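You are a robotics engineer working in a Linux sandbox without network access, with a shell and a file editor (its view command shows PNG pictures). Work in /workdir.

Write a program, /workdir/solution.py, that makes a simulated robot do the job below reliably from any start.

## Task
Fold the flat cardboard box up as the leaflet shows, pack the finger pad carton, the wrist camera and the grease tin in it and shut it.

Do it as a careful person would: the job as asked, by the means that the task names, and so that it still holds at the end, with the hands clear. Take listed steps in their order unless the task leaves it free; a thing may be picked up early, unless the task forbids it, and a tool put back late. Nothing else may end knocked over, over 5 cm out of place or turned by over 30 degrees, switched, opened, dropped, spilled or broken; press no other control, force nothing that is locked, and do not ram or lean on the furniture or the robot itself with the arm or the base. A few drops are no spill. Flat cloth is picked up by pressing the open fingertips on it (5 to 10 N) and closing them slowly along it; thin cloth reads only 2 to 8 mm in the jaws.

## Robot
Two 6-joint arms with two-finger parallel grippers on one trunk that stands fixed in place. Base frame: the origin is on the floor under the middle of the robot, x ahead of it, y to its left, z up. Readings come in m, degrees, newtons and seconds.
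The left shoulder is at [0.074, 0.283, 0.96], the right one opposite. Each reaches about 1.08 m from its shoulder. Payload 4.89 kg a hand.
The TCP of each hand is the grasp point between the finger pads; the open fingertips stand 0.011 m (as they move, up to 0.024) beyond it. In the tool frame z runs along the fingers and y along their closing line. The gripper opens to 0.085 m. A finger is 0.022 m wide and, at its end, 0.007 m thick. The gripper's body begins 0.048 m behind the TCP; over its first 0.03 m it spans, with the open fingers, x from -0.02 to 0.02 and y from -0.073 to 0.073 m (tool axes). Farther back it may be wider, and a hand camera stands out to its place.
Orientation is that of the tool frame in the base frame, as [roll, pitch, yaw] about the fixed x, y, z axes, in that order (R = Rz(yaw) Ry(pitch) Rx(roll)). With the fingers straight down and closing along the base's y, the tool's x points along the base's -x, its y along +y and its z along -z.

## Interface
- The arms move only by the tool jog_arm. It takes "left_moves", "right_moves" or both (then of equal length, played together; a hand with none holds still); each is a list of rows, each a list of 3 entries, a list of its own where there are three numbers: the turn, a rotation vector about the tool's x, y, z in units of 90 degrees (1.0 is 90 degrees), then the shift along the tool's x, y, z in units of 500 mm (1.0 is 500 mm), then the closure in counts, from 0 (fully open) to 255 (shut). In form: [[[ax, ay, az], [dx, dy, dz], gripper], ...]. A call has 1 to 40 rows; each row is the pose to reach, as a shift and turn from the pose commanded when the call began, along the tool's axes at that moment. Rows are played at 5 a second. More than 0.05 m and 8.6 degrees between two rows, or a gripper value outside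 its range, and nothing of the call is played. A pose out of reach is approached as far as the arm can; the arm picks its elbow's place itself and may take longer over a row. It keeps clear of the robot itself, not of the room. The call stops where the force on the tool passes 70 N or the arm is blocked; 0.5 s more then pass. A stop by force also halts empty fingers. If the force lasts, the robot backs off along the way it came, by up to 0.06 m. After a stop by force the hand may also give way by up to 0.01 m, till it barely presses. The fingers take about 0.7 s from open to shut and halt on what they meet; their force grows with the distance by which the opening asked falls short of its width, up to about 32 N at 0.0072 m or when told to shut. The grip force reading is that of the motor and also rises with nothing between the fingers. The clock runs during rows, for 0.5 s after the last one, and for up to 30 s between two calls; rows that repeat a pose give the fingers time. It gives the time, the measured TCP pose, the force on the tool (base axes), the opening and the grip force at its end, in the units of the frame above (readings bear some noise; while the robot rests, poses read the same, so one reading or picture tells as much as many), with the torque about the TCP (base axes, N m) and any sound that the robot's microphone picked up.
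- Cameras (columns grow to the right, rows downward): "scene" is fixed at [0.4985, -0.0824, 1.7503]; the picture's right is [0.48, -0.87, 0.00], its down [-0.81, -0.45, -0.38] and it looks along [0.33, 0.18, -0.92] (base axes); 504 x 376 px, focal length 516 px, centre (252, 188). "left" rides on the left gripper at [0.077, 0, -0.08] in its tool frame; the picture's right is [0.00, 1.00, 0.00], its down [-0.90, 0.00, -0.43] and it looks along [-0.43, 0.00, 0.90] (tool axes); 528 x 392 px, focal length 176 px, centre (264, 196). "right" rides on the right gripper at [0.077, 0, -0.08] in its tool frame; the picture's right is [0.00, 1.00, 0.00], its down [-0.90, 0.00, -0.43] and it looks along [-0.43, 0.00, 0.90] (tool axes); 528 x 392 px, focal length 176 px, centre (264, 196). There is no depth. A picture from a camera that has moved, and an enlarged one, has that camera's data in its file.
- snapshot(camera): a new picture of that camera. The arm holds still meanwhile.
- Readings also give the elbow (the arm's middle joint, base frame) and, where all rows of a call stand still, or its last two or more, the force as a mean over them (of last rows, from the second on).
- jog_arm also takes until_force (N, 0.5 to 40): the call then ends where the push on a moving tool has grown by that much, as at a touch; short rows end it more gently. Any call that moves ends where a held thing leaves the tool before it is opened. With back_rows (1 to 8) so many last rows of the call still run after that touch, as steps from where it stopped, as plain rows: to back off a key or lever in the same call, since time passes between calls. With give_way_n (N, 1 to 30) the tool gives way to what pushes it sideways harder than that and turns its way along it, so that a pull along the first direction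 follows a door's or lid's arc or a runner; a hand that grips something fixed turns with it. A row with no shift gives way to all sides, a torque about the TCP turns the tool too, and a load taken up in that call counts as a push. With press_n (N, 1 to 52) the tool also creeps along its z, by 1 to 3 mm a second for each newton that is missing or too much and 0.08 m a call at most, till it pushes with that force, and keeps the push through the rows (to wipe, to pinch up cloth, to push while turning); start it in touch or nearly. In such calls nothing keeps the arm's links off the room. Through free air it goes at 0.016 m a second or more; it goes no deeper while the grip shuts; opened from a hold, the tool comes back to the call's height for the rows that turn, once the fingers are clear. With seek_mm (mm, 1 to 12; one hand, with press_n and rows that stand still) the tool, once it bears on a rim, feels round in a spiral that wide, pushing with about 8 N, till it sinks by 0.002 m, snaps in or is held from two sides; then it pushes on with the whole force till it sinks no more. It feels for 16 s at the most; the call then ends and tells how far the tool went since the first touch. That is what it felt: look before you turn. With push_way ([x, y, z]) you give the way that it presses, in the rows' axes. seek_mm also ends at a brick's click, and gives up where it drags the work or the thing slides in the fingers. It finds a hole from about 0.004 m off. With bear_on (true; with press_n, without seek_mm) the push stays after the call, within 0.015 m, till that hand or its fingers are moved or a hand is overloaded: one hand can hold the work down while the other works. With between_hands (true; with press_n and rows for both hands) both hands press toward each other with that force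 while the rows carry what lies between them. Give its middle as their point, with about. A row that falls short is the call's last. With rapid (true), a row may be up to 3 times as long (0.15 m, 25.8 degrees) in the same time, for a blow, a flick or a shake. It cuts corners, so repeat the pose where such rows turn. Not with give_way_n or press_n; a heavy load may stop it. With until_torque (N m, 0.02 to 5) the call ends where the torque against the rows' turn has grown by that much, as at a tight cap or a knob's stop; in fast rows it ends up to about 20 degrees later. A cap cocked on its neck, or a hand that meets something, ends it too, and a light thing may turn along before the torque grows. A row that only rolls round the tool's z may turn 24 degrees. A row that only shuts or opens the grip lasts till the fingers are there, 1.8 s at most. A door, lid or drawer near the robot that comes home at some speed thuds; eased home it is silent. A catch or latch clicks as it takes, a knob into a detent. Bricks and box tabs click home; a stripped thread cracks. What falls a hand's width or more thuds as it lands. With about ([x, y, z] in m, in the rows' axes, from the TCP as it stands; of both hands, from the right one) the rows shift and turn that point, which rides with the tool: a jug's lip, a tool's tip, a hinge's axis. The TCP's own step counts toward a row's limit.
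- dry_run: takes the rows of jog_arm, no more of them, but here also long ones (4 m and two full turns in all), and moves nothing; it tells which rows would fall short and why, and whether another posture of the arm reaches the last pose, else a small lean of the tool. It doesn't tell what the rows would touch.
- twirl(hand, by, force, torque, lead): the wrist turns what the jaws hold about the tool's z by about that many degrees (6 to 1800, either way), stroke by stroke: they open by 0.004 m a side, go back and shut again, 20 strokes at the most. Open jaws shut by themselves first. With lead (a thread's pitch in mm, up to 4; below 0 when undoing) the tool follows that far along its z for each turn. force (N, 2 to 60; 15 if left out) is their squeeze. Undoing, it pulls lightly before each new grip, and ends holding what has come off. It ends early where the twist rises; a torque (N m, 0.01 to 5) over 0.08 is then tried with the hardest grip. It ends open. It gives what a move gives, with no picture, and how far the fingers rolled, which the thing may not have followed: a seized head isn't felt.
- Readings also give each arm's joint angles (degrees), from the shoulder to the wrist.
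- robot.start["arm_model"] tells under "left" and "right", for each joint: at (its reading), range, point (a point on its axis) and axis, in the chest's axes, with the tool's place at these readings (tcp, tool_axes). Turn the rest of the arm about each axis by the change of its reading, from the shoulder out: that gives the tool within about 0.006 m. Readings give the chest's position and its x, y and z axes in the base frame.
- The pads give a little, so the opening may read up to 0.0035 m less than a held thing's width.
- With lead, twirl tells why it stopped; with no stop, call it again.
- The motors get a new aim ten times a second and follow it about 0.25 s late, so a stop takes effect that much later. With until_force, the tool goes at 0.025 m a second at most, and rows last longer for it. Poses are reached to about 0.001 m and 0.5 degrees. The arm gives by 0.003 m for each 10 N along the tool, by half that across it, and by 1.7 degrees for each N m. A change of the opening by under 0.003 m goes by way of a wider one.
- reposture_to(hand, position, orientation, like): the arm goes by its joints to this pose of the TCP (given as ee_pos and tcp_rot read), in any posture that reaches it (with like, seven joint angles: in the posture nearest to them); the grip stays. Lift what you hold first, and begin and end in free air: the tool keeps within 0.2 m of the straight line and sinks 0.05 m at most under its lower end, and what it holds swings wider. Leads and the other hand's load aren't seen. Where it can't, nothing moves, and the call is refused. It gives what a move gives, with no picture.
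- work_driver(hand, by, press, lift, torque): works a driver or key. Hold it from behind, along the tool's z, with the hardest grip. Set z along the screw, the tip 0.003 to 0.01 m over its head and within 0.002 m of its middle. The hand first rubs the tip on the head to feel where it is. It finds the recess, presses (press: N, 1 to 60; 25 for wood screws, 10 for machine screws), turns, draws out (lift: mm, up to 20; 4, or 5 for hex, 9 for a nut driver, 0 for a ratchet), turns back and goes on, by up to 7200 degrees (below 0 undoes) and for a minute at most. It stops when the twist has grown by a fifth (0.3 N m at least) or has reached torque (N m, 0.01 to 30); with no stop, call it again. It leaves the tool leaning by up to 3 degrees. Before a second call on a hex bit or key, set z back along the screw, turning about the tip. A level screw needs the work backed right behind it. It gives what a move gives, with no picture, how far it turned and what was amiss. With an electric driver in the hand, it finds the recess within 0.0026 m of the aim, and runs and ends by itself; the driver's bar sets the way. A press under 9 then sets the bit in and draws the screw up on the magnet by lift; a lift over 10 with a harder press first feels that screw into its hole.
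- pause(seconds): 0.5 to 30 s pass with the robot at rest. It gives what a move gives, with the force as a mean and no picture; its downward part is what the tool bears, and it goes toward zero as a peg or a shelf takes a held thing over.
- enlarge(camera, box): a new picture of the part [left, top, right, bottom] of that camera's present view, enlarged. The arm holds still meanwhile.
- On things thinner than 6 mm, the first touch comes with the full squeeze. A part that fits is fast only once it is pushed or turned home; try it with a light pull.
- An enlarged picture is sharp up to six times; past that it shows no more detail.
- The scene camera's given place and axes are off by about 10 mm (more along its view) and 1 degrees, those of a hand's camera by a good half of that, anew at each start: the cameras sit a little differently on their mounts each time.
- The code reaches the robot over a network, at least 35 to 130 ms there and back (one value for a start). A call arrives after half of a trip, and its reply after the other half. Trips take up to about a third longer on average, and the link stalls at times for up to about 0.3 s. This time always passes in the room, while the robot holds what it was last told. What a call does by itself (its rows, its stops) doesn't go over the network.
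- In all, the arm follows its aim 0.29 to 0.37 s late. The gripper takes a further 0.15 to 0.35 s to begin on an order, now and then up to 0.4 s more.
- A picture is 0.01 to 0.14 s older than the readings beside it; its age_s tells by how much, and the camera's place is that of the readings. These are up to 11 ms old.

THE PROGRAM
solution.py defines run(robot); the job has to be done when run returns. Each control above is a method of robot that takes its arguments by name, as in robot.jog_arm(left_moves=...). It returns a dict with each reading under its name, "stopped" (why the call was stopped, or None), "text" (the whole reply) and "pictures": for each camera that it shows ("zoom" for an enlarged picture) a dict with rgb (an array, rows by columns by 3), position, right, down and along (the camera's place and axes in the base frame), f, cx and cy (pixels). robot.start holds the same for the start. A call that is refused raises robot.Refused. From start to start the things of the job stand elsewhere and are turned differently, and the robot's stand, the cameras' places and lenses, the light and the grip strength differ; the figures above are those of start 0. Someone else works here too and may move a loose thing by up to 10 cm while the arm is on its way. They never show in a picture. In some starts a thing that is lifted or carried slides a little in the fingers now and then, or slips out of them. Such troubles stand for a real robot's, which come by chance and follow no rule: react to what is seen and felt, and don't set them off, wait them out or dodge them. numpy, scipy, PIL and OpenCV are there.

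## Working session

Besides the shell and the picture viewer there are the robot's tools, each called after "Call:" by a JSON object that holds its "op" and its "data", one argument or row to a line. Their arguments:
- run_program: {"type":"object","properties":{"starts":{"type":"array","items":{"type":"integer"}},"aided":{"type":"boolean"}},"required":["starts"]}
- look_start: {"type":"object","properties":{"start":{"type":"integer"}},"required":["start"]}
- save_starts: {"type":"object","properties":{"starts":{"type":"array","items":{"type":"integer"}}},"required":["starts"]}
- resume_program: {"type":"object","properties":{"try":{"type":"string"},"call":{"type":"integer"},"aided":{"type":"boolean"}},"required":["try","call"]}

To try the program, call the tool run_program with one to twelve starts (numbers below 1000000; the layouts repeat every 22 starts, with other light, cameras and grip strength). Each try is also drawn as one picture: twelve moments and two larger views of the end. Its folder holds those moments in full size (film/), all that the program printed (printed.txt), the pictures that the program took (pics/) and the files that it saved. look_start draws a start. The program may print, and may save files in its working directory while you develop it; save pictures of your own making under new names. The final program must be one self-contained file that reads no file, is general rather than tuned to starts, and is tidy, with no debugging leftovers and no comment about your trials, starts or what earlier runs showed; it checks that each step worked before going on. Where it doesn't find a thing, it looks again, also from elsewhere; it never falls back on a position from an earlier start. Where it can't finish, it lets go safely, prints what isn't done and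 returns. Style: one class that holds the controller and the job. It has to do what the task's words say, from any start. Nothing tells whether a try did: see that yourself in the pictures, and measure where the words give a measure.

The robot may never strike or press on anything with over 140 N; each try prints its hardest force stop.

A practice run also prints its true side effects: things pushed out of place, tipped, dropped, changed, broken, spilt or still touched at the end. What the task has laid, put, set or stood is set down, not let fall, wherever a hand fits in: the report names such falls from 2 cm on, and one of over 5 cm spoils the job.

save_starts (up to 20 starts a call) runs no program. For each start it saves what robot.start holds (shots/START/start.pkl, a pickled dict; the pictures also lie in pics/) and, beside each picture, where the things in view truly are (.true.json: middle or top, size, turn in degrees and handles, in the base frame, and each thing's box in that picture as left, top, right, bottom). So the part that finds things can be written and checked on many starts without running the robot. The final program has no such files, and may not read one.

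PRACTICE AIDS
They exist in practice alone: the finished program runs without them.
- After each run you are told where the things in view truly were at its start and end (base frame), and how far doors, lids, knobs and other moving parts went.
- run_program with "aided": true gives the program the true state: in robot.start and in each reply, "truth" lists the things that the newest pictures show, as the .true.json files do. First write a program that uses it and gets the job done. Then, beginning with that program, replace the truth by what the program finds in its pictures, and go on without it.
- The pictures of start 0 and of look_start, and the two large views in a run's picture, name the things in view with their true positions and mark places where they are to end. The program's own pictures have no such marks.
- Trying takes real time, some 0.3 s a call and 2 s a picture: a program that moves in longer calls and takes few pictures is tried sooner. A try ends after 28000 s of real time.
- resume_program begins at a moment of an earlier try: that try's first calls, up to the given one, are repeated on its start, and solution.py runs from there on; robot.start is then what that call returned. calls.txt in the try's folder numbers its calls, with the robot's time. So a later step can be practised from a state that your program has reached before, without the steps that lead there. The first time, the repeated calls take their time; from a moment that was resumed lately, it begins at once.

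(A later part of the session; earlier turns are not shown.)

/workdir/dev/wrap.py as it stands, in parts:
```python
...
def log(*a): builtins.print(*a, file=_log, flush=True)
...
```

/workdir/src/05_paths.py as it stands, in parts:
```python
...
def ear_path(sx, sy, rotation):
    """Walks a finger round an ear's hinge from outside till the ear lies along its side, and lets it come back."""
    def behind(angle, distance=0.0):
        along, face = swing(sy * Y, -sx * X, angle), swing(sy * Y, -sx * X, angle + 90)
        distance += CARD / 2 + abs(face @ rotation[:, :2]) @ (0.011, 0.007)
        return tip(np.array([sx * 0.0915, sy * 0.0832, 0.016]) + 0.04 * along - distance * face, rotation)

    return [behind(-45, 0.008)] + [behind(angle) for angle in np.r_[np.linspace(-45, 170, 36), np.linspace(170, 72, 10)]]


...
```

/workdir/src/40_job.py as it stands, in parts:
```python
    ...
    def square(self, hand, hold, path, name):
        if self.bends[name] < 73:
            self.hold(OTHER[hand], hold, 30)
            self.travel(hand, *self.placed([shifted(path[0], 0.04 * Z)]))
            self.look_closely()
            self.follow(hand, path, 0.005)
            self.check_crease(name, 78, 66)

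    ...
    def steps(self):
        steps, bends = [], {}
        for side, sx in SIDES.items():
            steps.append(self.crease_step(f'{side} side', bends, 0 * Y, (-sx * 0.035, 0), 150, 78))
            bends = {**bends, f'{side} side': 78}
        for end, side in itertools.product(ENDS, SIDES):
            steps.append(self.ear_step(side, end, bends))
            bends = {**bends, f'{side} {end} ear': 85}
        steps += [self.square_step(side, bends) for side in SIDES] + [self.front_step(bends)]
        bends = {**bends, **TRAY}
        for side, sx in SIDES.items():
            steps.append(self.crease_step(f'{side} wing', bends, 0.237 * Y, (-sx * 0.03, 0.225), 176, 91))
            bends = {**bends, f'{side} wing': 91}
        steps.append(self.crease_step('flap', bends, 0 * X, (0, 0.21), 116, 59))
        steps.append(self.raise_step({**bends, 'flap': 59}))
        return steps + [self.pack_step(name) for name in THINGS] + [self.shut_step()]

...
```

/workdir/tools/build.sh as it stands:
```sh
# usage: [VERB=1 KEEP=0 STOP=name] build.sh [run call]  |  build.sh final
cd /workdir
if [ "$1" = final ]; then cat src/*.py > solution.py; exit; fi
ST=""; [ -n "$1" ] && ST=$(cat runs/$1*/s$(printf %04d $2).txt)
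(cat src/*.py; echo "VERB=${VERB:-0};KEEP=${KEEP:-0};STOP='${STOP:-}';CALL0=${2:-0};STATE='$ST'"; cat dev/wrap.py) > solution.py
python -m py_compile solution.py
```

Call:
{"op": "run_program", "data": {
  "starts": [17],
  "aided": true
}}

```text
start 17: the program ran to its end; ended at 724 s after 315 calls; force stops 0; side effects: none; picture: runs/029_start17/film.png
truly, at the start (base frame, m): flat cardboard box middle [0.655, 0.044, 0.741], turned 50.0 degrees; finger pad carton middle [0.868, -0.116, 0.75], turned -63.0 degrees; flat cardboard box inside top [0.654, 0.045, 0.743], turned 50.0 degrees; wrist camera middle [0.845, -0.232, 0.749], turned -42.0 degrees; grease tin middle [0.924, 0.017, 0.749], turned 163.0 degrees; flat cardboard box right back ear middle [0.645, 0.207, 0.741], turned to 0.0 degrees (shut 90.0, open 0.0); flat cardboard box right lid wing middle [0.552, 0.271, 0.741], turned to 0.0 degrees (shut 90.0, open 0.0); flat cardboard box right side middle [0.731, 0.135, 0.741], turned to 0.0 degrees (shut 90.0, open 0.0); box leaflet middle [0.965, 0.3, 0.873], turned -55.0 degrees; flat cardboard box back wall middle [0.568, 0.117, 0.741], turned to -0.0 degrees (shut 90.0, open 0.0); flat cardboard box left front ear middle [0.665, -0.118, 0.741], turned to -0.0 degrees (shut 90.0, open 0.0); flat cardboard box lid middle [0.485, 0.187, 0.741], turned to 0.0 degrees (shut 90.0, open 0.0); flat cardboard box left side middle [0.579, -0.046, 0.741], turned to -0.0 degrees (shut 90.0, open 0.0); flat cardboard box lid flap middle [0.406, 0.253, 0.741], turned to 0.0 degrees (shut 90.0, open 0.0); flat cardboard box left back ear middle [0.493, 0.026, 0.741], turned to 0.0 degrees (shut 90.0, open 0.0); flat cardboard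 box right front ear middle [0.817, 0.062, 0.741], turned to -0.0 degrees (shut 90.0, open 0.0)
truly, at the end (base frame, m): flat cardboard box middle [0.594, 0.061, 0.741], turned 46.0 degrees; finger pad carton middle [0.868, -0.116, 0.75], turned -63.0 degrees; flat cardboard box inside top [0.593, 0.062, 0.743], turned 46.0 degrees; wrist camera middle [0.845, -0.232, 0.749], turned -42.0 degrees; grease tin middle [0.924, 0.017, 0.749], turned 163.0 degrees; flat cardboard box left back ear middle [0.481, 0.07, 0.775], turned to 80.0 degrees (shut 90.0, open 0.0); flat cardboard box right back ear middle [0.579, 0.173, 0.775], turned to 80.2 degrees (shut 90.0, open 0.0); flat cardboard box inner wall middle [0.675, -0.017, 0.81], turned to 63.9 degrees (shut 90.0, open 0.0); flat cardboard box wall top middle [0.683, -0.024, 0.785], turned to 4.8 degrees (shut 90.0, open 0.0); flat cardboard box back wall middle [0.512, 0.139, 0.742], turned to 0.0 degrees (shut 90.0, open 0.0); flat cardboard box left side middle [0.525, -0.011, 0.767], turned to 73.6 degrees (shut 90.0, open 0.0); flat cardboard box right side middle [0.662, 0.132, 0.767], turned to 73.7 degrees (shut 90.0, open 0.0); flat cardboard box front wall middle [0.669, -0.011, 0.762], turned to 49.2 degrees (shut 90.0, open 0.0); flat cardboard box left front ear middle [0.608, -0.051, 0.775], turned to 80.7 degrees (shut 90.0, open 0.0); flat cardboard box right front ear middle [0.707, 0.051, 0.775], turned to 80.2 degrees (shut 90.0, open 0.0); flat cardboard box lid middle [0.434, 0.214, 0.742], turned to -0.0 degrees (shut 90.0, open 0.0)
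truly, parts that move: flat cardboard box right back ear turns from 90 (shut) to 0 (open) degrees: 0 at the start, -8.5 to 132.5 on the way, 80.2 at the end; flat cardboard box right lid wing turns from 90 (shut) to 0 (open) degrees: 0 at the start, 0 to 0 on the way, 0 at the end; flat cardboard box right side turns from 90 (shut) to 0 (open) degrees: 0 at the start, 0 to 139.4 on the way, 73.7 at the end; flat cardboard box back wall turns from 90 (shut) to 0 (open) degrees: -0 at the start, -1.7 to 0.4 on the way, 0 at the end; flat cardboard box left front ear turns from 90 (shut) to 0 (open) degrees: -0 at the start, -9.6 to 132.6 on the way, 80.7 at the end; flat cardboard box lid turns from 90 (shut) to 0 (open) degrees: 0 at the start, -0.6 to 0 on the way, -0 at the end; flat cardboard box left side turns from 90 (shut) to 0 (open) degrees: -0 at the start, -0 to 139.8 on the way, 73.6 at the end; flat cardboard box lid flap turns from 90 (shut) to 0 (open) degrees: 0 at the start, 0 to 0 on the way, 0 at the end
rolling the front wall: the tabs did not click into their slots; trying again
rolling the front wall: the box has moved; trying again
rolling the front wall: the box has moved; trying again
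Stopped: the box has moved. Not done: rolling the front wall, folding the near wing, folding the far wing, folding the flap, raising the lid, packing the finger pad carton, packing the wrist camera, packing the grease tin, shutting the lid
```

```bash
cd /workdir; cat > tools/lg.sh <<'E'
d=$(ls -d /workdir/runs/${2:-}* | tail -1); echo $d; sed 's/  */ /g; s/\[ /[/g; s/ \]/]/g' $d/log.txt | cut -c1-${1:-200}
E
sh tools/lg.sh
```

```text
/workdir/runs/029_start17
 look #8 0.88 [-1.5 -2. 0.] 
survey 0.98 [654.9 44.3 50.] {'finger pad carton': False, 'wrist camera': True, 'grease tin': True}
folding the near side #26 t=74
 look #31 1.00 [0.2 0.1 0.1] 
 way right 18
 hold left [-3.8 5.7 39.1]
 close 0.98 [-0.4 0.6 -0.] moved [-0.5 -0.1 -0.]
 f#45 r [-154.7 -0.1 -0.5] [-13.5 -0.1 1.8] 
 f#46 r [-131.1 -1.1 41.] [-7.4 0.3 4.3] 
 look #56 0.99 [0.2 -0.1 -0.] ns=73(73) 
folding the far side #56 t=161
 way left 18
 hold right [-5.3 1.3 40.]
 close 0.80 [-0.7 0.4 0.2] moved [-0.7 -0.3 -0.]
 f#70 l [156. 0.4 0.5] [12.7 -1.8 -0.5] 
 f#71 l [134.3 0.4 43.4] [10. 2.5 6.9] 
 look #81 0.99 [0.5 -0.2 0.] fs=73(75) 
folding the near front ear #81 t=221
 way right 18
 hold left [-1.1 0.9 22.9]
 close 0.93 [-0.1 -0. -0.2] moved [-0.3 -0.4 -0.2]
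 look #102 0.99 [0.3 0. 0.] ns=64(64) nfe=81(83) 
folding the far front ear #102 t=266
 way left 18
 hold right [-2.6 -1. 24.9]
 close 0.76 [0.3 0. -0.2] moved [0.3 0.3 -0.2]
 look #123 0.99 [0.4 0. 0.1] fs=64(65) 
folding the near back ear #123 t=320
 way left 18
 hold right [-3.5 2.4 26.8]
 close 0.78 [-0.5 0.8 0.2] moved [-0.9 -0. 0.1]
 look #144 0.98 [0.5 -0. 0.1] nbe=81(78) 
folding the far back ear #144 t=366
 way left 18
 hold right [-2.7 1.2 23.6]
 close 0.76 [0.7 1. -0.2] moved [-0.5 1. -0.3]
 look #165 0.99 [0.5 0.2 0.1] fbe=81(81) 
squaring the near side #165 t=412
 way right 18
 hold left [-2.4 4.1 28.5]
 close 0.93 [0.1 0.5 0.2] moved [-0.4 -0.2 -0.1]
 look #184 0.99 [0.6 0.1 0.] ns=74(73) 
squaring the far side #184 t=450
 way left 18
 hold right [-1.6 0.1 29.8]
 close 0.88 [-0.8 -0.4 -0.1] moved [-0.3 -1. 0.]
 look #203 0.99 [0.7 0. 0.1] fs=74(75) 
rolling the front wall #203 t=490
 slide left [-40. 0. 0.]
 close 0.86 [0.7 -0.2 0.2] moved [0.1 -0.1 0.]
 #211 ['stopped in row 5 (left hand): the held thing left the tool; the commanded pose is now the ']
 look #218 0.99 [0.5 -0.2 0.1] 
 way right 11
 hold left [-1.5 3.7 35.2]
 close 0.91 [-0.4 0.5 -0.] moved [-0.7 -0.3 -0.]
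 f#232 r [-1. -208.6 0.3] [1.7 -15.5 -0.4] 
 f#233 r [-0.8 -168.5 50.3] [-0.3 -5.4 8.6] 
 f#239 r [-48.4 -73.4 34.8] [0.7 -1. 7.3] 
 f#240 r [-48.4 -72.2 32.9] [-1.5 -4.6 17.6] 
 f#241 r [-48.2 -73.4 31.1] [-2.7 0.7 23.2] 
 f#242 r [-48.2 -76.6 29.5] [-3.2 4.2 25.6] 
 f#243 r [-48.4 -79.6 28.7] [-2.8 1.4 23.9] 
 f#244 r [-48.4 -82.1 27.5] [-3.5 3.8 22.7] 
 f#245 r [-43. -81.9 30.7] [16.4 2.1 18.3] 
 #257 ['stopped in row 3 (right hand): the held thing left the tool; the commanded pose is now the']
!! rolling the front wall: the tabs did not click into their slots; trying again
 #260 ['stopped in row 3 (right hand): the held thing left the tool; the commanded pose is now the']
 look #266 0.69 [0.5 -1.1 0.1] iw=64(0) wt=5(0) 
 way right 18
 hold left [-1.8 3.1 36.4]
 close 0.45 [0.4 -0.9 0.3] moved [0. 0. 0.]
!! rolling the front wall: the box has moved; trying again
 look #284 0.72 [0.4 -0.1 0.] 
 way right 18
 hold left [-3.1 2.8 35.5]
 close 0.45 [0.5 0.1 0.1] moved [0. 0. 0.]
!! rolling the front wall: the box has moved; trying again
 look #302 0.73 [0.7 -0.1 0.2] 
 way right 18
 hold left [0.1 0.1 34.4]
 close 0.46 [0.5 0.1 -0.] moved [0. 0. 0.]
!! Stopped: the box has moved. Not done: rolling the front wall, folding the near wing, folding the far wing, folding the flap, raising the lid, packing the finger pad carton, packing the wrist camera
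end calls 315 pics 79 time 724 real 928
```

```bash
cd /workdir; for r in 019 020; do grep -v 'as was asked' runs/$r*/log.txt | sed "s/'//g; s/left /L/g; s/right /R/g; s/front ear/fe/g; s/back ear/be/g; s/ wall//g; s/: /:/g; s/  */ /g; s/[LR]be:[0-9.]*,\? \?//g" | cut -c1-190 | tail -22; echo; done; sed -n 246,262p runs/029*/calls.txt | cut -c1-150; ls runs/029*/ runs/029*/film | head -40 | tr '\n' ' '
```

```text
left_tcp_rot:[179.8, 20.4, 139.8]
left_ft_force:[-2.0, 1.9, 30.9]
left_mean force:[-2.49, 1.79, 29.87]
left_still pressing with:30
left_ft_torque:[0.1, 0.09, 0.02]
left_opening:0.0003
left_grip_force:31.3
left_joint angles:[16.8, 38.0, 0.0, 110.0, 166.8, 82.2, -22.0]
left_elbow:[0.3076, 0.3387, 1.2973]
right_ee_pos:[0.7058, -0.0328, 0.7778]
right_tcp_rot:[-179.9, 0.1, -130.1]
right_ft_force:[-0.7, 1.7, -1.5]
right_mean force:[-0.73, 0.73, 0.74]
right_ft_torque:[0.04, 0.04, 0.02]
right_opening:0.0304
right_grip_force:1.6
right_joint angles:[20.7, 48.5, 0.0, 76.1, 124.7, 90.1, -29.2]
right_elbow:[0.3552, -0.2999, 1.241]
Rjoints allow a turn about the tools z of:[200.0, -140.0]
chest position:[-0.0006, 0.0001, 0.9601]
chest axes:[[1.0, 0.0, 0.0007], [0.0, 1.0, 0.0], [-0.0007, 0.0, 1.0]]
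box [0.662 0.043 0.741] 50.0 0 {wall top:33.7, inner:71.3, front:52.0, Lfe:85.7, Lside:77.8}

box [0.662 0.043 0.741] 49.9 0 {wall top:49.4, inner:112.3, front:89.3, Lfe:89.5, Rside:87.6, Lside:87.6}
0.0111 5.8 {wall top:55.7, inner:121.0, front:90.5, Lfe:90.0, Rside:87.7, Lside:87.7}
[ 0.0445 -0.0819 0.0597]
20 [ 0.0446 -0.0827 0.0583] [-1.5063 1.4768 18.4 ] [ 1.0716 -1.5817 0.5 ] {wall top:63.2, inner:115.4, front:90.2, Lfe:89.8, Rside:88.0, Lside:88.0, Rfe:89.8} []
STOP stopped in row 7 (Rhand):the held thing Lthe tool; the commanded pose is now the measured one
35 [ 0.0451 -0.0825 0.0564] [-0.6816 2.8258 4.5 ] [-0.1933 0.2294 1.6 ] {wall top:87.7, inner:92.7, front:89.6, Lfe:89.6, back:-0.8, Rside:89.1, Lside:89.1, Rfe:89.6} [heard:click, click, st
50 [ 0.0452 -0.0845 0.0549] [-5.5676 8.7779 50. ] [ 3.1983 -4.105 -0.1 ] {wall top:95.0, inner:85.5, front:89.6, Lfe:89.6, back:-1.9, Rside:89.8, Lside:89.8, lid:-0.9, Rfe:89.6} []
0.0098 {wall top:95.0, inner:85.5, front:89.6, Lfe:89.6, back:-1.2, Rside:89.8, Lside:89.8, lid:-0.7, Rfe:89.6} []
{wall top:95.0, inner:85.4, front:89.5, back:-2.1, Rside:89.8, Lside:89.8, lid:-0.9, Rfe:89.6} []
box [0.665 0.044 0.742] 49.0 0 {wall top:95.0, inner:85.5, front:89.5, Lside:89.8}

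246 601.0 s jog_arm
247 602.5 s jog_arm
248 604.5 s jog_arm
249 605.8 s jog_arm
250 606.7 s jog_arm
251 609.3 s jog_arm
252 611.4 s jog_arm
253 613.5 s jog_arm
254 615.6 s jog_arm
255 617.8 s jog_arm
256 619.3 s jog_arm
257 620.5 s jog_arm
258 621.4 s jog_arm
259 622.5 s jog_arm
260 623.6 s jog_arm
261 625.6 s jog_arm
262 629.3 s jog_arm
runs/029_start17/: calls.txt film film.png log.txt pics printed.txt s0026.txt s0056.txt s0081.txt s0102.txt s0123.txt s0144.txt s0165.txt s0184.txt s0203.txt solution.py v0003_cal.pkl v0008_look.pkl v0026_cal.pkl v0031_look.pkl v0056_look.pkl v0081_look.pkl v0102_look.pkl v0123_look.pkl v0144_look.pkl v0165_look.pkl v0184_look.pkl v0203_look.pkl v0218_look.pkl v0266_look.pkl v0284_look.pkl v0302_look.pkl  runs/029_start17/film: 00_0s.png 01_26s.png 02_100s.png 03_122s.png 04_171s.png 
```

```bash
cd /workdir; for r in 019; do grep -v 'as was asked' runs/$r*/log.txt | grep '^\(raise\|over\|pinch\| lif\| rel\|STOP\)' | sed "s/'//g; s/left /L/g; s/right /R/g; s/front ear/fe/g; s/back ear/be/g; s/ wall//g; s/: /:/g; s/  */ /g; s/[LR]be:[0-9.]*,\? \?//g" | cut -c1-170 | tail -22; echo; done; ls -t pics | head -3
```

```text
(no output)
```

```bash
cd /workdir; for r in 016 017 018 019; do echo $r; cat runs/$r*/log.txt | grep -a '^\(raise\|over\|pinch\| lif\| rel\|STOP\)' | grep -v 'as was asked' | sed "s/'//g; s/left /L/g; s/right /R/g; s/front ear/fe/g; s/back ear/be/g; s/ wall//g; s/: /:/g; s/  */ /g; s/[LR]be:[0-9.]*,\? \?//g" | cut -c1-170 | tail -18;  done | tail -24; ls runs/029*/pics | tail -3
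```

```text
pinch 0.036 0.0361 0.1 [ 0.0622 -0.858 -0.3 ] {Rside:78.3, Rfe:84.0, Lside:77.6, Lfe:85.7, top:4.0, inner:28.5} []
pinch 0.028 0.0281 0.0 [-0.2816 0.0262 -0.2 ] {Rside:78.3, Rfe:84.0, Lside:77.6, Lfe:85.7, top:4.0, inner:28.5} []
pinch 0.02 0.0199 0.0 [ 0.0115 -0.6402 0.7 ] {Rside:78.3, Rfe:84.0, Lside:77.6, Lfe:85.7, top:4.0, inner:28.5} []
pinch 0.014 0.0141 0.1 [ 0.0639 -0.077 0.5 ] {Rside:78.3, Rfe:84.0, Lside:77.6, Lfe:85.7, top:4.0, inner:28.5} []
pinch 0.008 0.0077 0.1 [-0.691 0.2063 0.6 ] {Rside:78.3, Rfe:84.0, Lside:77.3, Lfe:86.1, top:4.0, inner:28.5} []
pinch 0 0.0032 35.5 [1.3426 5.2723 1.7 ] {Rside:78.3, Rfe:84.0, Lside:77.2, Lfe:89.8, top:4.0, inner:28.5} []
018
raise 25 [-0.0303 -0.1729 0.0385] [ 1.1032 -0.3779 -0.1 ] {inner:42.8, Rside:78.4, Lside:77.7, top:9.9, Lfe:85.6, front:12.1, Rfe:84.0}
raise 50 [-0.0304 -0.1508 0.0682] [-0.3616 -1.7434 -0.9 ] {inner:48.2, Rside:78.4, Lside:77.7, top:11.7, Lfe:85.6, front:28.0, Rfe:84.0}
raise 80 [-0.0305 -0.1107 0.0854] [-0.7799 -2.4883 1.1 ] {inner:51.1, Rside:78.3, Lside:77.7, top:12.6, Lfe:85.6, front:52.4, Rfe:84.0}
raise 103 [-0.0311 -0.0764 0.085 ] [-1.1229 -0.6849 1.6 ] {inner:52.9, Rside:78.0, Lside:77.7, top:13.2, Lfe:85.6, front:73.8, Rfe:85.3}
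over [-0.0309 -0.0748 0.0891] [ 1.2726 -0.8892 0.6 ] {inner:45.0, Rside:77.8, Lside:77.6, top:10.9, Lfe:86.4, front:78.1}
over 70 [-0.0312 -0.0781 0.07 ] [ 0.6805 -0.3419 3.7 ] {inner:63.1, Rside:77.6, Lside:77.4, top:15.6, Lfe:88.6, front:86.3}
over 95 [-0.0309 -0.0685 0.0592] [-1.9695 1.8712 8.3 ] {inner:82.4, Rside:78.1, Lside:78.1, top:11.2, Lfe:89.5, front:88.5}
over 115 [-0.0307 -0.0678 0.0496] [-4.5965 6.85 16.3 ] {inner:96.5, Rside:79.9, Lside:79.9, top:10.1, Lfe:89.5, front:89.4}
STOP stopped in row 1 (Rhand):the held thing Lthe tool; the commanded pose is now the measured one
over 130 [-0.0308 -0.0684 0.0493] [-2.3387 -0.7941 3.7 ] {inner:96.1, Rside:80.3, Lside:80.3, top:11.4, Lfe:89.6, front:89.4}
pinch 0.036 0.0394 15.6 [-9.6026 2.2382 33.7 ] {inner:107.6, Rside:82.4, Lside:82.4, top:17.5, Lfe:89.5, front:89.4} []
pinch 0.028 0.0294 8.6 [-9.276 1.0748 33.7 ] {inner:109.8, Rside:83.9, Lside:83.9, top:25.9, Lfe:90.9, front:90.3} []
pinch 0.02 0.0257 23.5 [-6.5124 6.0198 26.1 ] {inner:113.7, Rside:85.4, Lside:85.4, top:36.1, Lfe:89.5, front:89.3} []
pinch 0.014 0.0167 14.6 [-1.7849 3.2038 12.8 ] {inner:119.2, Rside:87.0, Lside:87.0, top:49.3, Lfe:89.6, front:90.0} []
pinch 0.008 0.0099 7.3 [ 0.5396 -0.3299 6.5 ] {inner:120.6, Rside:87.6, Lside:87.6, top:57.5, Lfe:90.0, front:90.5} []
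pinch 0 0.0089 41.1 [-1.9564 -0.4719 7.8 ] {inner:120.3, Rside:87.8, Lside:87.8, top:59.1, Lfe:90.0, front:90.5} []
019
347_left.png
348_right.json
348_right.png
```

```bash
cd /workdir; sed -i 's/(-sx \* 0.035, 0), 150, 78))/(-sx * 0.035, 0), 172, 90))/; s/f.{side} side.: 78}/f'"'"'{side} side'"'"': 90}/; s/if self.bends\[name\] < 73:/if self.bends[name] < 85:/; s/self.check_crease(name, 78, 66)/self.check_crease(name, 86, 70)/' src/40_job.py
sed -i 's/\[behind(-45, 0.008)\] + \[behind(angle) for angle in np.r_\[np.linspace(-45,/[behind(-50, 0.008)] + [behind(angle) for angle in np.r_[np.linspace(-50,/' src/05_paths.py
grep -n "172\|': 90" src/40_job.py; VERB=1 STOP='raising the lid' sh tools/build.sh 029 26
```

```text
324:            steps.append(self.crease_step(f'{side} side', bends, 0 * Y, (-sx * 0.035, 0), 172, 90))
325:            bends = {**bends, f'{side} side': 90}
```

Call:
{"op": "resume_program", "data": {
  "try": "029_start17",
  "call": 26,
  "aided": true
}}

```text
start 17: the program ran to its end; ended at 958 s after 404 calls; force stops 0; side effects: spares mailer lid is still touched; picture: runs/030_start17/film.png
truly, at the start (base frame, m): flat cardboard box middle [0.655, 0.044, 0.741], turned 50.0 degrees; finger pad carton middle [0.868, -0.116, 0.75], turned -63.0 degrees; flat cardboard box inside top [0.654, 0.045, 0.743], turned 50.0 degrees; wrist camera middle [0.845, -0.232, 0.749], turned -42.0 degrees; grease tin middle [0.924, 0.017, 0.749], turned 163.0 degrees; flat cardboard box right back ear middle [0.645, 0.207, 0.741], turned to 0.0 degrees (shut 90.0, open 0.0); flat cardboard box right lid wing middle [0.552, 0.271, 0.741], turned to 0.0 degrees (shut 90.0, open 0.0); flat cardboard box right side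 middle [0.731, 0.135, 0.741], turned to 0.0 degrees (shut 90.0, open 0.0); box leaflet middle [0.965, 0.3, 0.873], turned -55.0 degrees; flat cardboard box back wall middle [0.568, 0.117, 0.741], turned to -0.0 degrees (shut 90.0, open 0.0); flat cardboard box left front ear middle [0.665, -0.118, 0.741], turned to -0.0 degrees (shut 90.0, open 0.0); flat cardboard box lid middle [0.485, 0.187, 0.741], turned to 0.0 degrees (shut 90.0, open 0.0); flat cardboard box left side middle [0.579, -0.046, 0.741], turned to -0.0 degrees (shut 90.0, open 0.0); flat cardboard box lid flap middle [0.406, 0.253, 0.741], turned to 0.0 degrees (shut 90.0, open 0.0); flat cardboard box left back ear middle [0.493, 0.026, 0.741], turned to 0.0 degrees (shut 90.0, open 0.0); flat cardboard box right front ear middle [0.817, 0.062, 0.741], turned to -0.0 degrees (shut 90.0, open 0.0)
truly, at the end (base frame, m): flat cardboard box middle [0.557, 0.082, 0.742], turned 53.0 degrees; finger pad carton middle [0.868, -0.116, 0.75], turned -63.0 degrees; flat cardboard box inside top [0.556, 0.083, 0.743], turned 53.0 degrees; wrist camera middle [0.845, -0.232, 0.749], turned -42.0 degrees; grease tin middle [0.924, 0.017, 0.749], turned 163.0 degrees; flat cardboard box lid middle [0.379, 0.214, 0.741], turned to 0.1 degrees (shut 90.0, open 0.0); flat cardboard box right lid wing middle [0.428, 0.286, 0.762], turned to 90.4 degrees (shut 90.0, open 0.0); flat cardboard box back wall middle [0.466, 0.149, 0.741], turned to -0.1 degrees (shut 90.0, open 0.0); flat cardboard box left lid wing middle [0.324, 0.146, 0.762], turned to 89.2 degrees (shut 90.0, open 0.0); flat cardboard box lid flap middle [0.296, 0.275, 0.741], turned to -0.0 degrees (shut 90.0, open 0.0); flat cardboard box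 right back ear middle [0.524, 0.185, 0.769], turned to 81.0 degrees (shut 90.0, open 0.0); flat cardboard box left back ear middle [0.449, 0.084, 0.769], turned to 81.1 degrees (shut 90.0, open 0.0); flat cardboard box right side middle [0.612, 0.156, 0.768], turned to 88.7 degrees (shut 90.0, open 0.0); flat cardboard box left side middle [0.502, 0.008, 0.768], turned to 88.7 degrees (shut 90.0, open 0.0); flat cardboard box inner wall middle [0.621, 0.034, 0.77], turned to 98.9 degrees (shut 90.0, open 0.0); flat cardboard box wall top middle [0.624, 0.032, 0.795], turned to 80.3 degrees (shut 90.0, open 0.0)
truly, parts that move: flat cardboard box right back ear turns from 90 (shut) to 0 (open) degrees: 0 at the start, -38.5 to 131.4 on the way, 81 at the end; flat cardboard box right lid wing turns from 90 (shut) to 0 (open) degrees: 0 at the start, 0 to 172 on the way, 90.4 at the end; flat cardboard box right side turns from 90 (shut) to 0 (open) degrees: 0 at the start, 0 to 150.6 on the way, 88.7 at the end; flat cardboard box back wall turns from 90 (shut) to 0 (open) degrees: -0 at the start, -0.9 to 0.8 on the way, -0.1 at the end; flat cardboard box left front ear turns from 90 (shut) to 0 (open) degrees: -0 at the start, -53.1 to 135.7 on the way, 89.6 at the end; flat cardboard box lid turns from 90 (shut) to 0 (open) degrees: 0 at the start, -0.5 to 0.1 on the way, 0.1 at the end; flat cardboard box left side turns from 90 (shut) to 0 (open) degrees: -0 at the start, -0 to 154.6 on the way, 88.7 at the end; flat cardboard box lid flap turns from 90 (shut) to 0 (open) degrees: 0 at the start, 0 to 0 on the way, -0 at the end
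folding the flap: the right hand did not get where it should; trying again
folding the flap: the right hand did not get where it should; trying again
folding the flap: the right hand did not get where it should; trying again
Stopped: the right hand did not get where it should. Not done: folding the flap, raising the lid, packing the finger pad carton, packing the wrist camera, packing the grease tin, shutting the lid
```

```bash
cd /workdir; sh tools/lg.sh | grep -v '^ \(way\|hold\|close\)'
```

```text
/workdir/runs/030_start17
folding the near side #26 t=73
 look #31 0.99 [0.1 0. 0.1] 
 f#45 r [-155.1 0.1 -0.1] [-12.7 -0.3 2.1] 
 f#46 r [-131.6 -0.4 41.] [-8.1 0.1 4.3] 
 look #56 0.87 [0. -0.2 -0.] ns=82(83) nfe=-34(0) nbe=-35(0) 
folding the far side #56 t=138
 f#70 l [155.5 -0.1 0.8] [12.6 -2.3 0.6] 
 f#71 l [134.8 -0. 43.2] [10.9 -0.1 7.2] 
 look #81 0.79 [-0.1 -0.2 0.] fbe=-33(0) fs=82(82) 
folding the near front ear #81 t=199
 look #102 0.80 [-0.1 -0.2 0.] ns=80(80) nfe=85(87) 
folding the far front ear #102 t=245
 slide left [-80. 0. 0.]
 look #116 0.83 [-0.1 -0.4 0.] 
 slide left [-40. 20. 0.]
 look #130 0.83 [-0.3 -0.2 -0.1] 
 look #151 0.87 [0. -0.5 -0.1] 
folding the near back ear #151 t=359
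 look #172 0.93 [-0.2 -0.4 -0.1] ns=71(71) nbe=82(81) 
folding the far back ear #172 t=406
 slide left [0. 20. 24.]
 #180 ['stopped in row 9 (left hand): the held thing left the tool; the commanded pose is now the ']
 look #187 0.93 [-0.2 -0.4 -0.1] 
 slide left [-20. 20. 16.]
 #196 ['stopped in row 3 (left hand): the held thing left the tool; the commanded pose is now the ']
 look #202 0.85 [0.5 -0.3 0.2] 
 slide left [-20. 20. 16.]
 look #216 0.85 [0.8 -0.6 0.3] 
 look #237 0.98 [-0. -0.3 -0.] fbe=81(81) fs=75(76) 
squaring the near side #237 t=543
 look #256 0.96 [-0.2 -0.4 -0.] ns=82(82) 
squaring the far side #256 t=580
 look #275 0.99 [0.4 -0.5 0.] fs=82(83) 
rolling the front wall #275 t=619
 f#289 r [-0.6 -208.8 0.3] [-2.6 -14.5 2.4] 
 f#290 r [-0.1 -167.6 46.] [-0.6 -3.9 1.2] 
 f#296 r [-49.9 -71.8 40.3] [-1.8 6.1 16.4] 
 f#297 r [-49.8 -70.4 35.6] [-3.1 -0. 23.4] 
 f#298 r [-49.7 -74.2 32.5] [-4.2 4.6 24.7] 
 #299 ['stopped in row 3 (right hand): the held thing left the tool; the commanded pose is now the']
 f#300 r [-49.2 -78.3 25.7] [-4.4 0.5 15.5] 
 f#301 r [-49.2 -80.9 20.4] [0.5 -0.3 5.6] 
 f#302 r [-49.3 -83.5 19.] [-0.1 -0.2 3.9] 
 f#303 r [-50.4 -82.4 21.3] [0.6 3.6 -0.3] 
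 #311 ['heard: click, click', 'stopped in row 7 (right hand): the held thing left the tool; the commanded pose is now the']
 look #321 0.99 [-0.6 -0.3 -0.2] ns=89(90) nfe=90(90) wt=80(90) fs=89(90) iw=99(90) 
folding the near wing #321 t=722
 f#335 r [-142.7 237.2 -2.] [-12. -0.6 0.] 
 f#336 r [-124.2 237.3 35.3] [-11.6 -1.2 10.1] 
 look #346 0.99 [-0.5 -0.5 -0.] nw=89(90) 
folding the far wing #346 t=780
 f#360 l [143.7 237.5 0.2] [17.7 2.5 -0.3] 
 f#361 l [124.5 237.1 35.8] [11.2 0.1 9.1] 
 look #371 0.99 [-0. -0.2 -0.] fw=90(91) 
folding the flap #371 t=840
 #379 ['right hand out of reach, approached as far as the arm can: row 4 (row 4: the arm would meet the other arm; sho']
 #380 ['right hand out of reach, approached as far as the arm can: row 1 (row 1: the arm would meet the other arm; sho']
!! folding the flap: the right hand did not get where it should; trying again
 #381 ['left hand out of reach, approached as far as the arm can: row 1 (row 1: the arm would meet the other arm; shor']
 #383 ['left hand out of reach, approached as far as the arm can: row 5 (row 5: the arm would meet the other arm; shor']
 look #387 0.94 [1. 0.1 0.1] 
 #395 ['right hand out of reach, approached as far as the arm can: row 4 (row 4: the arm would meet the other arm; sho']
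 #396 ['right hand out of reach, approached as far as the arm can: row 1 (row 1: the arm would meet the other arm; sho']
!! folding the flap: the right hand did not get where it should; trying again
 #397 ['left hand out of reach, approached as far as the arm can: row 1 (row 1: the arm would meet the other arm; shor']
 #399 ['left hand out of reach, approached as far as the arm can: row 5 (row 5: the arm would meet the other arm; shor']
 look #403 0.95 [0.8 0.2 0.2] 
 #411 ['right hand out of reach, approached as far as the arm can: row 4 (row 4: the arm would meet the other arm; sho']
 #412 ['right hand out of reach, approached as far as the arm can: row 1 (row 1: the arm would meet the other arm; sho']
!! folding the flap: the right hand did not get where it should; trying again
 #413 ['left hand out of reach, approached as far as the arm can: row 1 (row 1: the arm would meet the other arm; shor']
 #415 ['left hand out of reach, approached as far as the arm can: row 5 (row 5: the arm would meet the other arm; shor']
 look #419 0.95 [0.7 -0.1 0.2] 
 #427 ['right hand out of reach, approached as far as the arm can: row 4 (row 4: the arm would meet the other arm; sho']
 #428 ['right hand out of reach, approached as far as the arm can: row 1 (row 1: the arm would meet the other arm; sho']
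!! Stopped: the right hand did not get where it should. Not done: folding the flap, raising the lid, packing the finger pad carton, packing the wrist camera, packing the grease tin, shutting the lid
 #429 ['left hand out of reach, approached as far as the arm can: row 1 (row 1: the arm would meet the other arm; shor']
end calls 430 pics 92 time 958 real 1366
```

```bash
cd /workdir && ls && wc -l src/*.py dev/wrap.py tools/*
```

```text
__pycache__
dev
pics
runs
shots
solution.py
src
start0
tools
  299 src/00_head.py
   99 src/05_paths.py
  151 src/10_init.py
  357 src/20_vision.py
  105 src/30_plan.py
  369 src/40_job.py
   98 dev/wrap.py
    6 tools/build.sh
   46 tools/fake.py
   18 tools/kin.py
   17 tools/lay.py
    1 tools/lg.sh
    9 tools/mont.py
   23 tools/off.py
   23 tools/top.py
 1621 total
```

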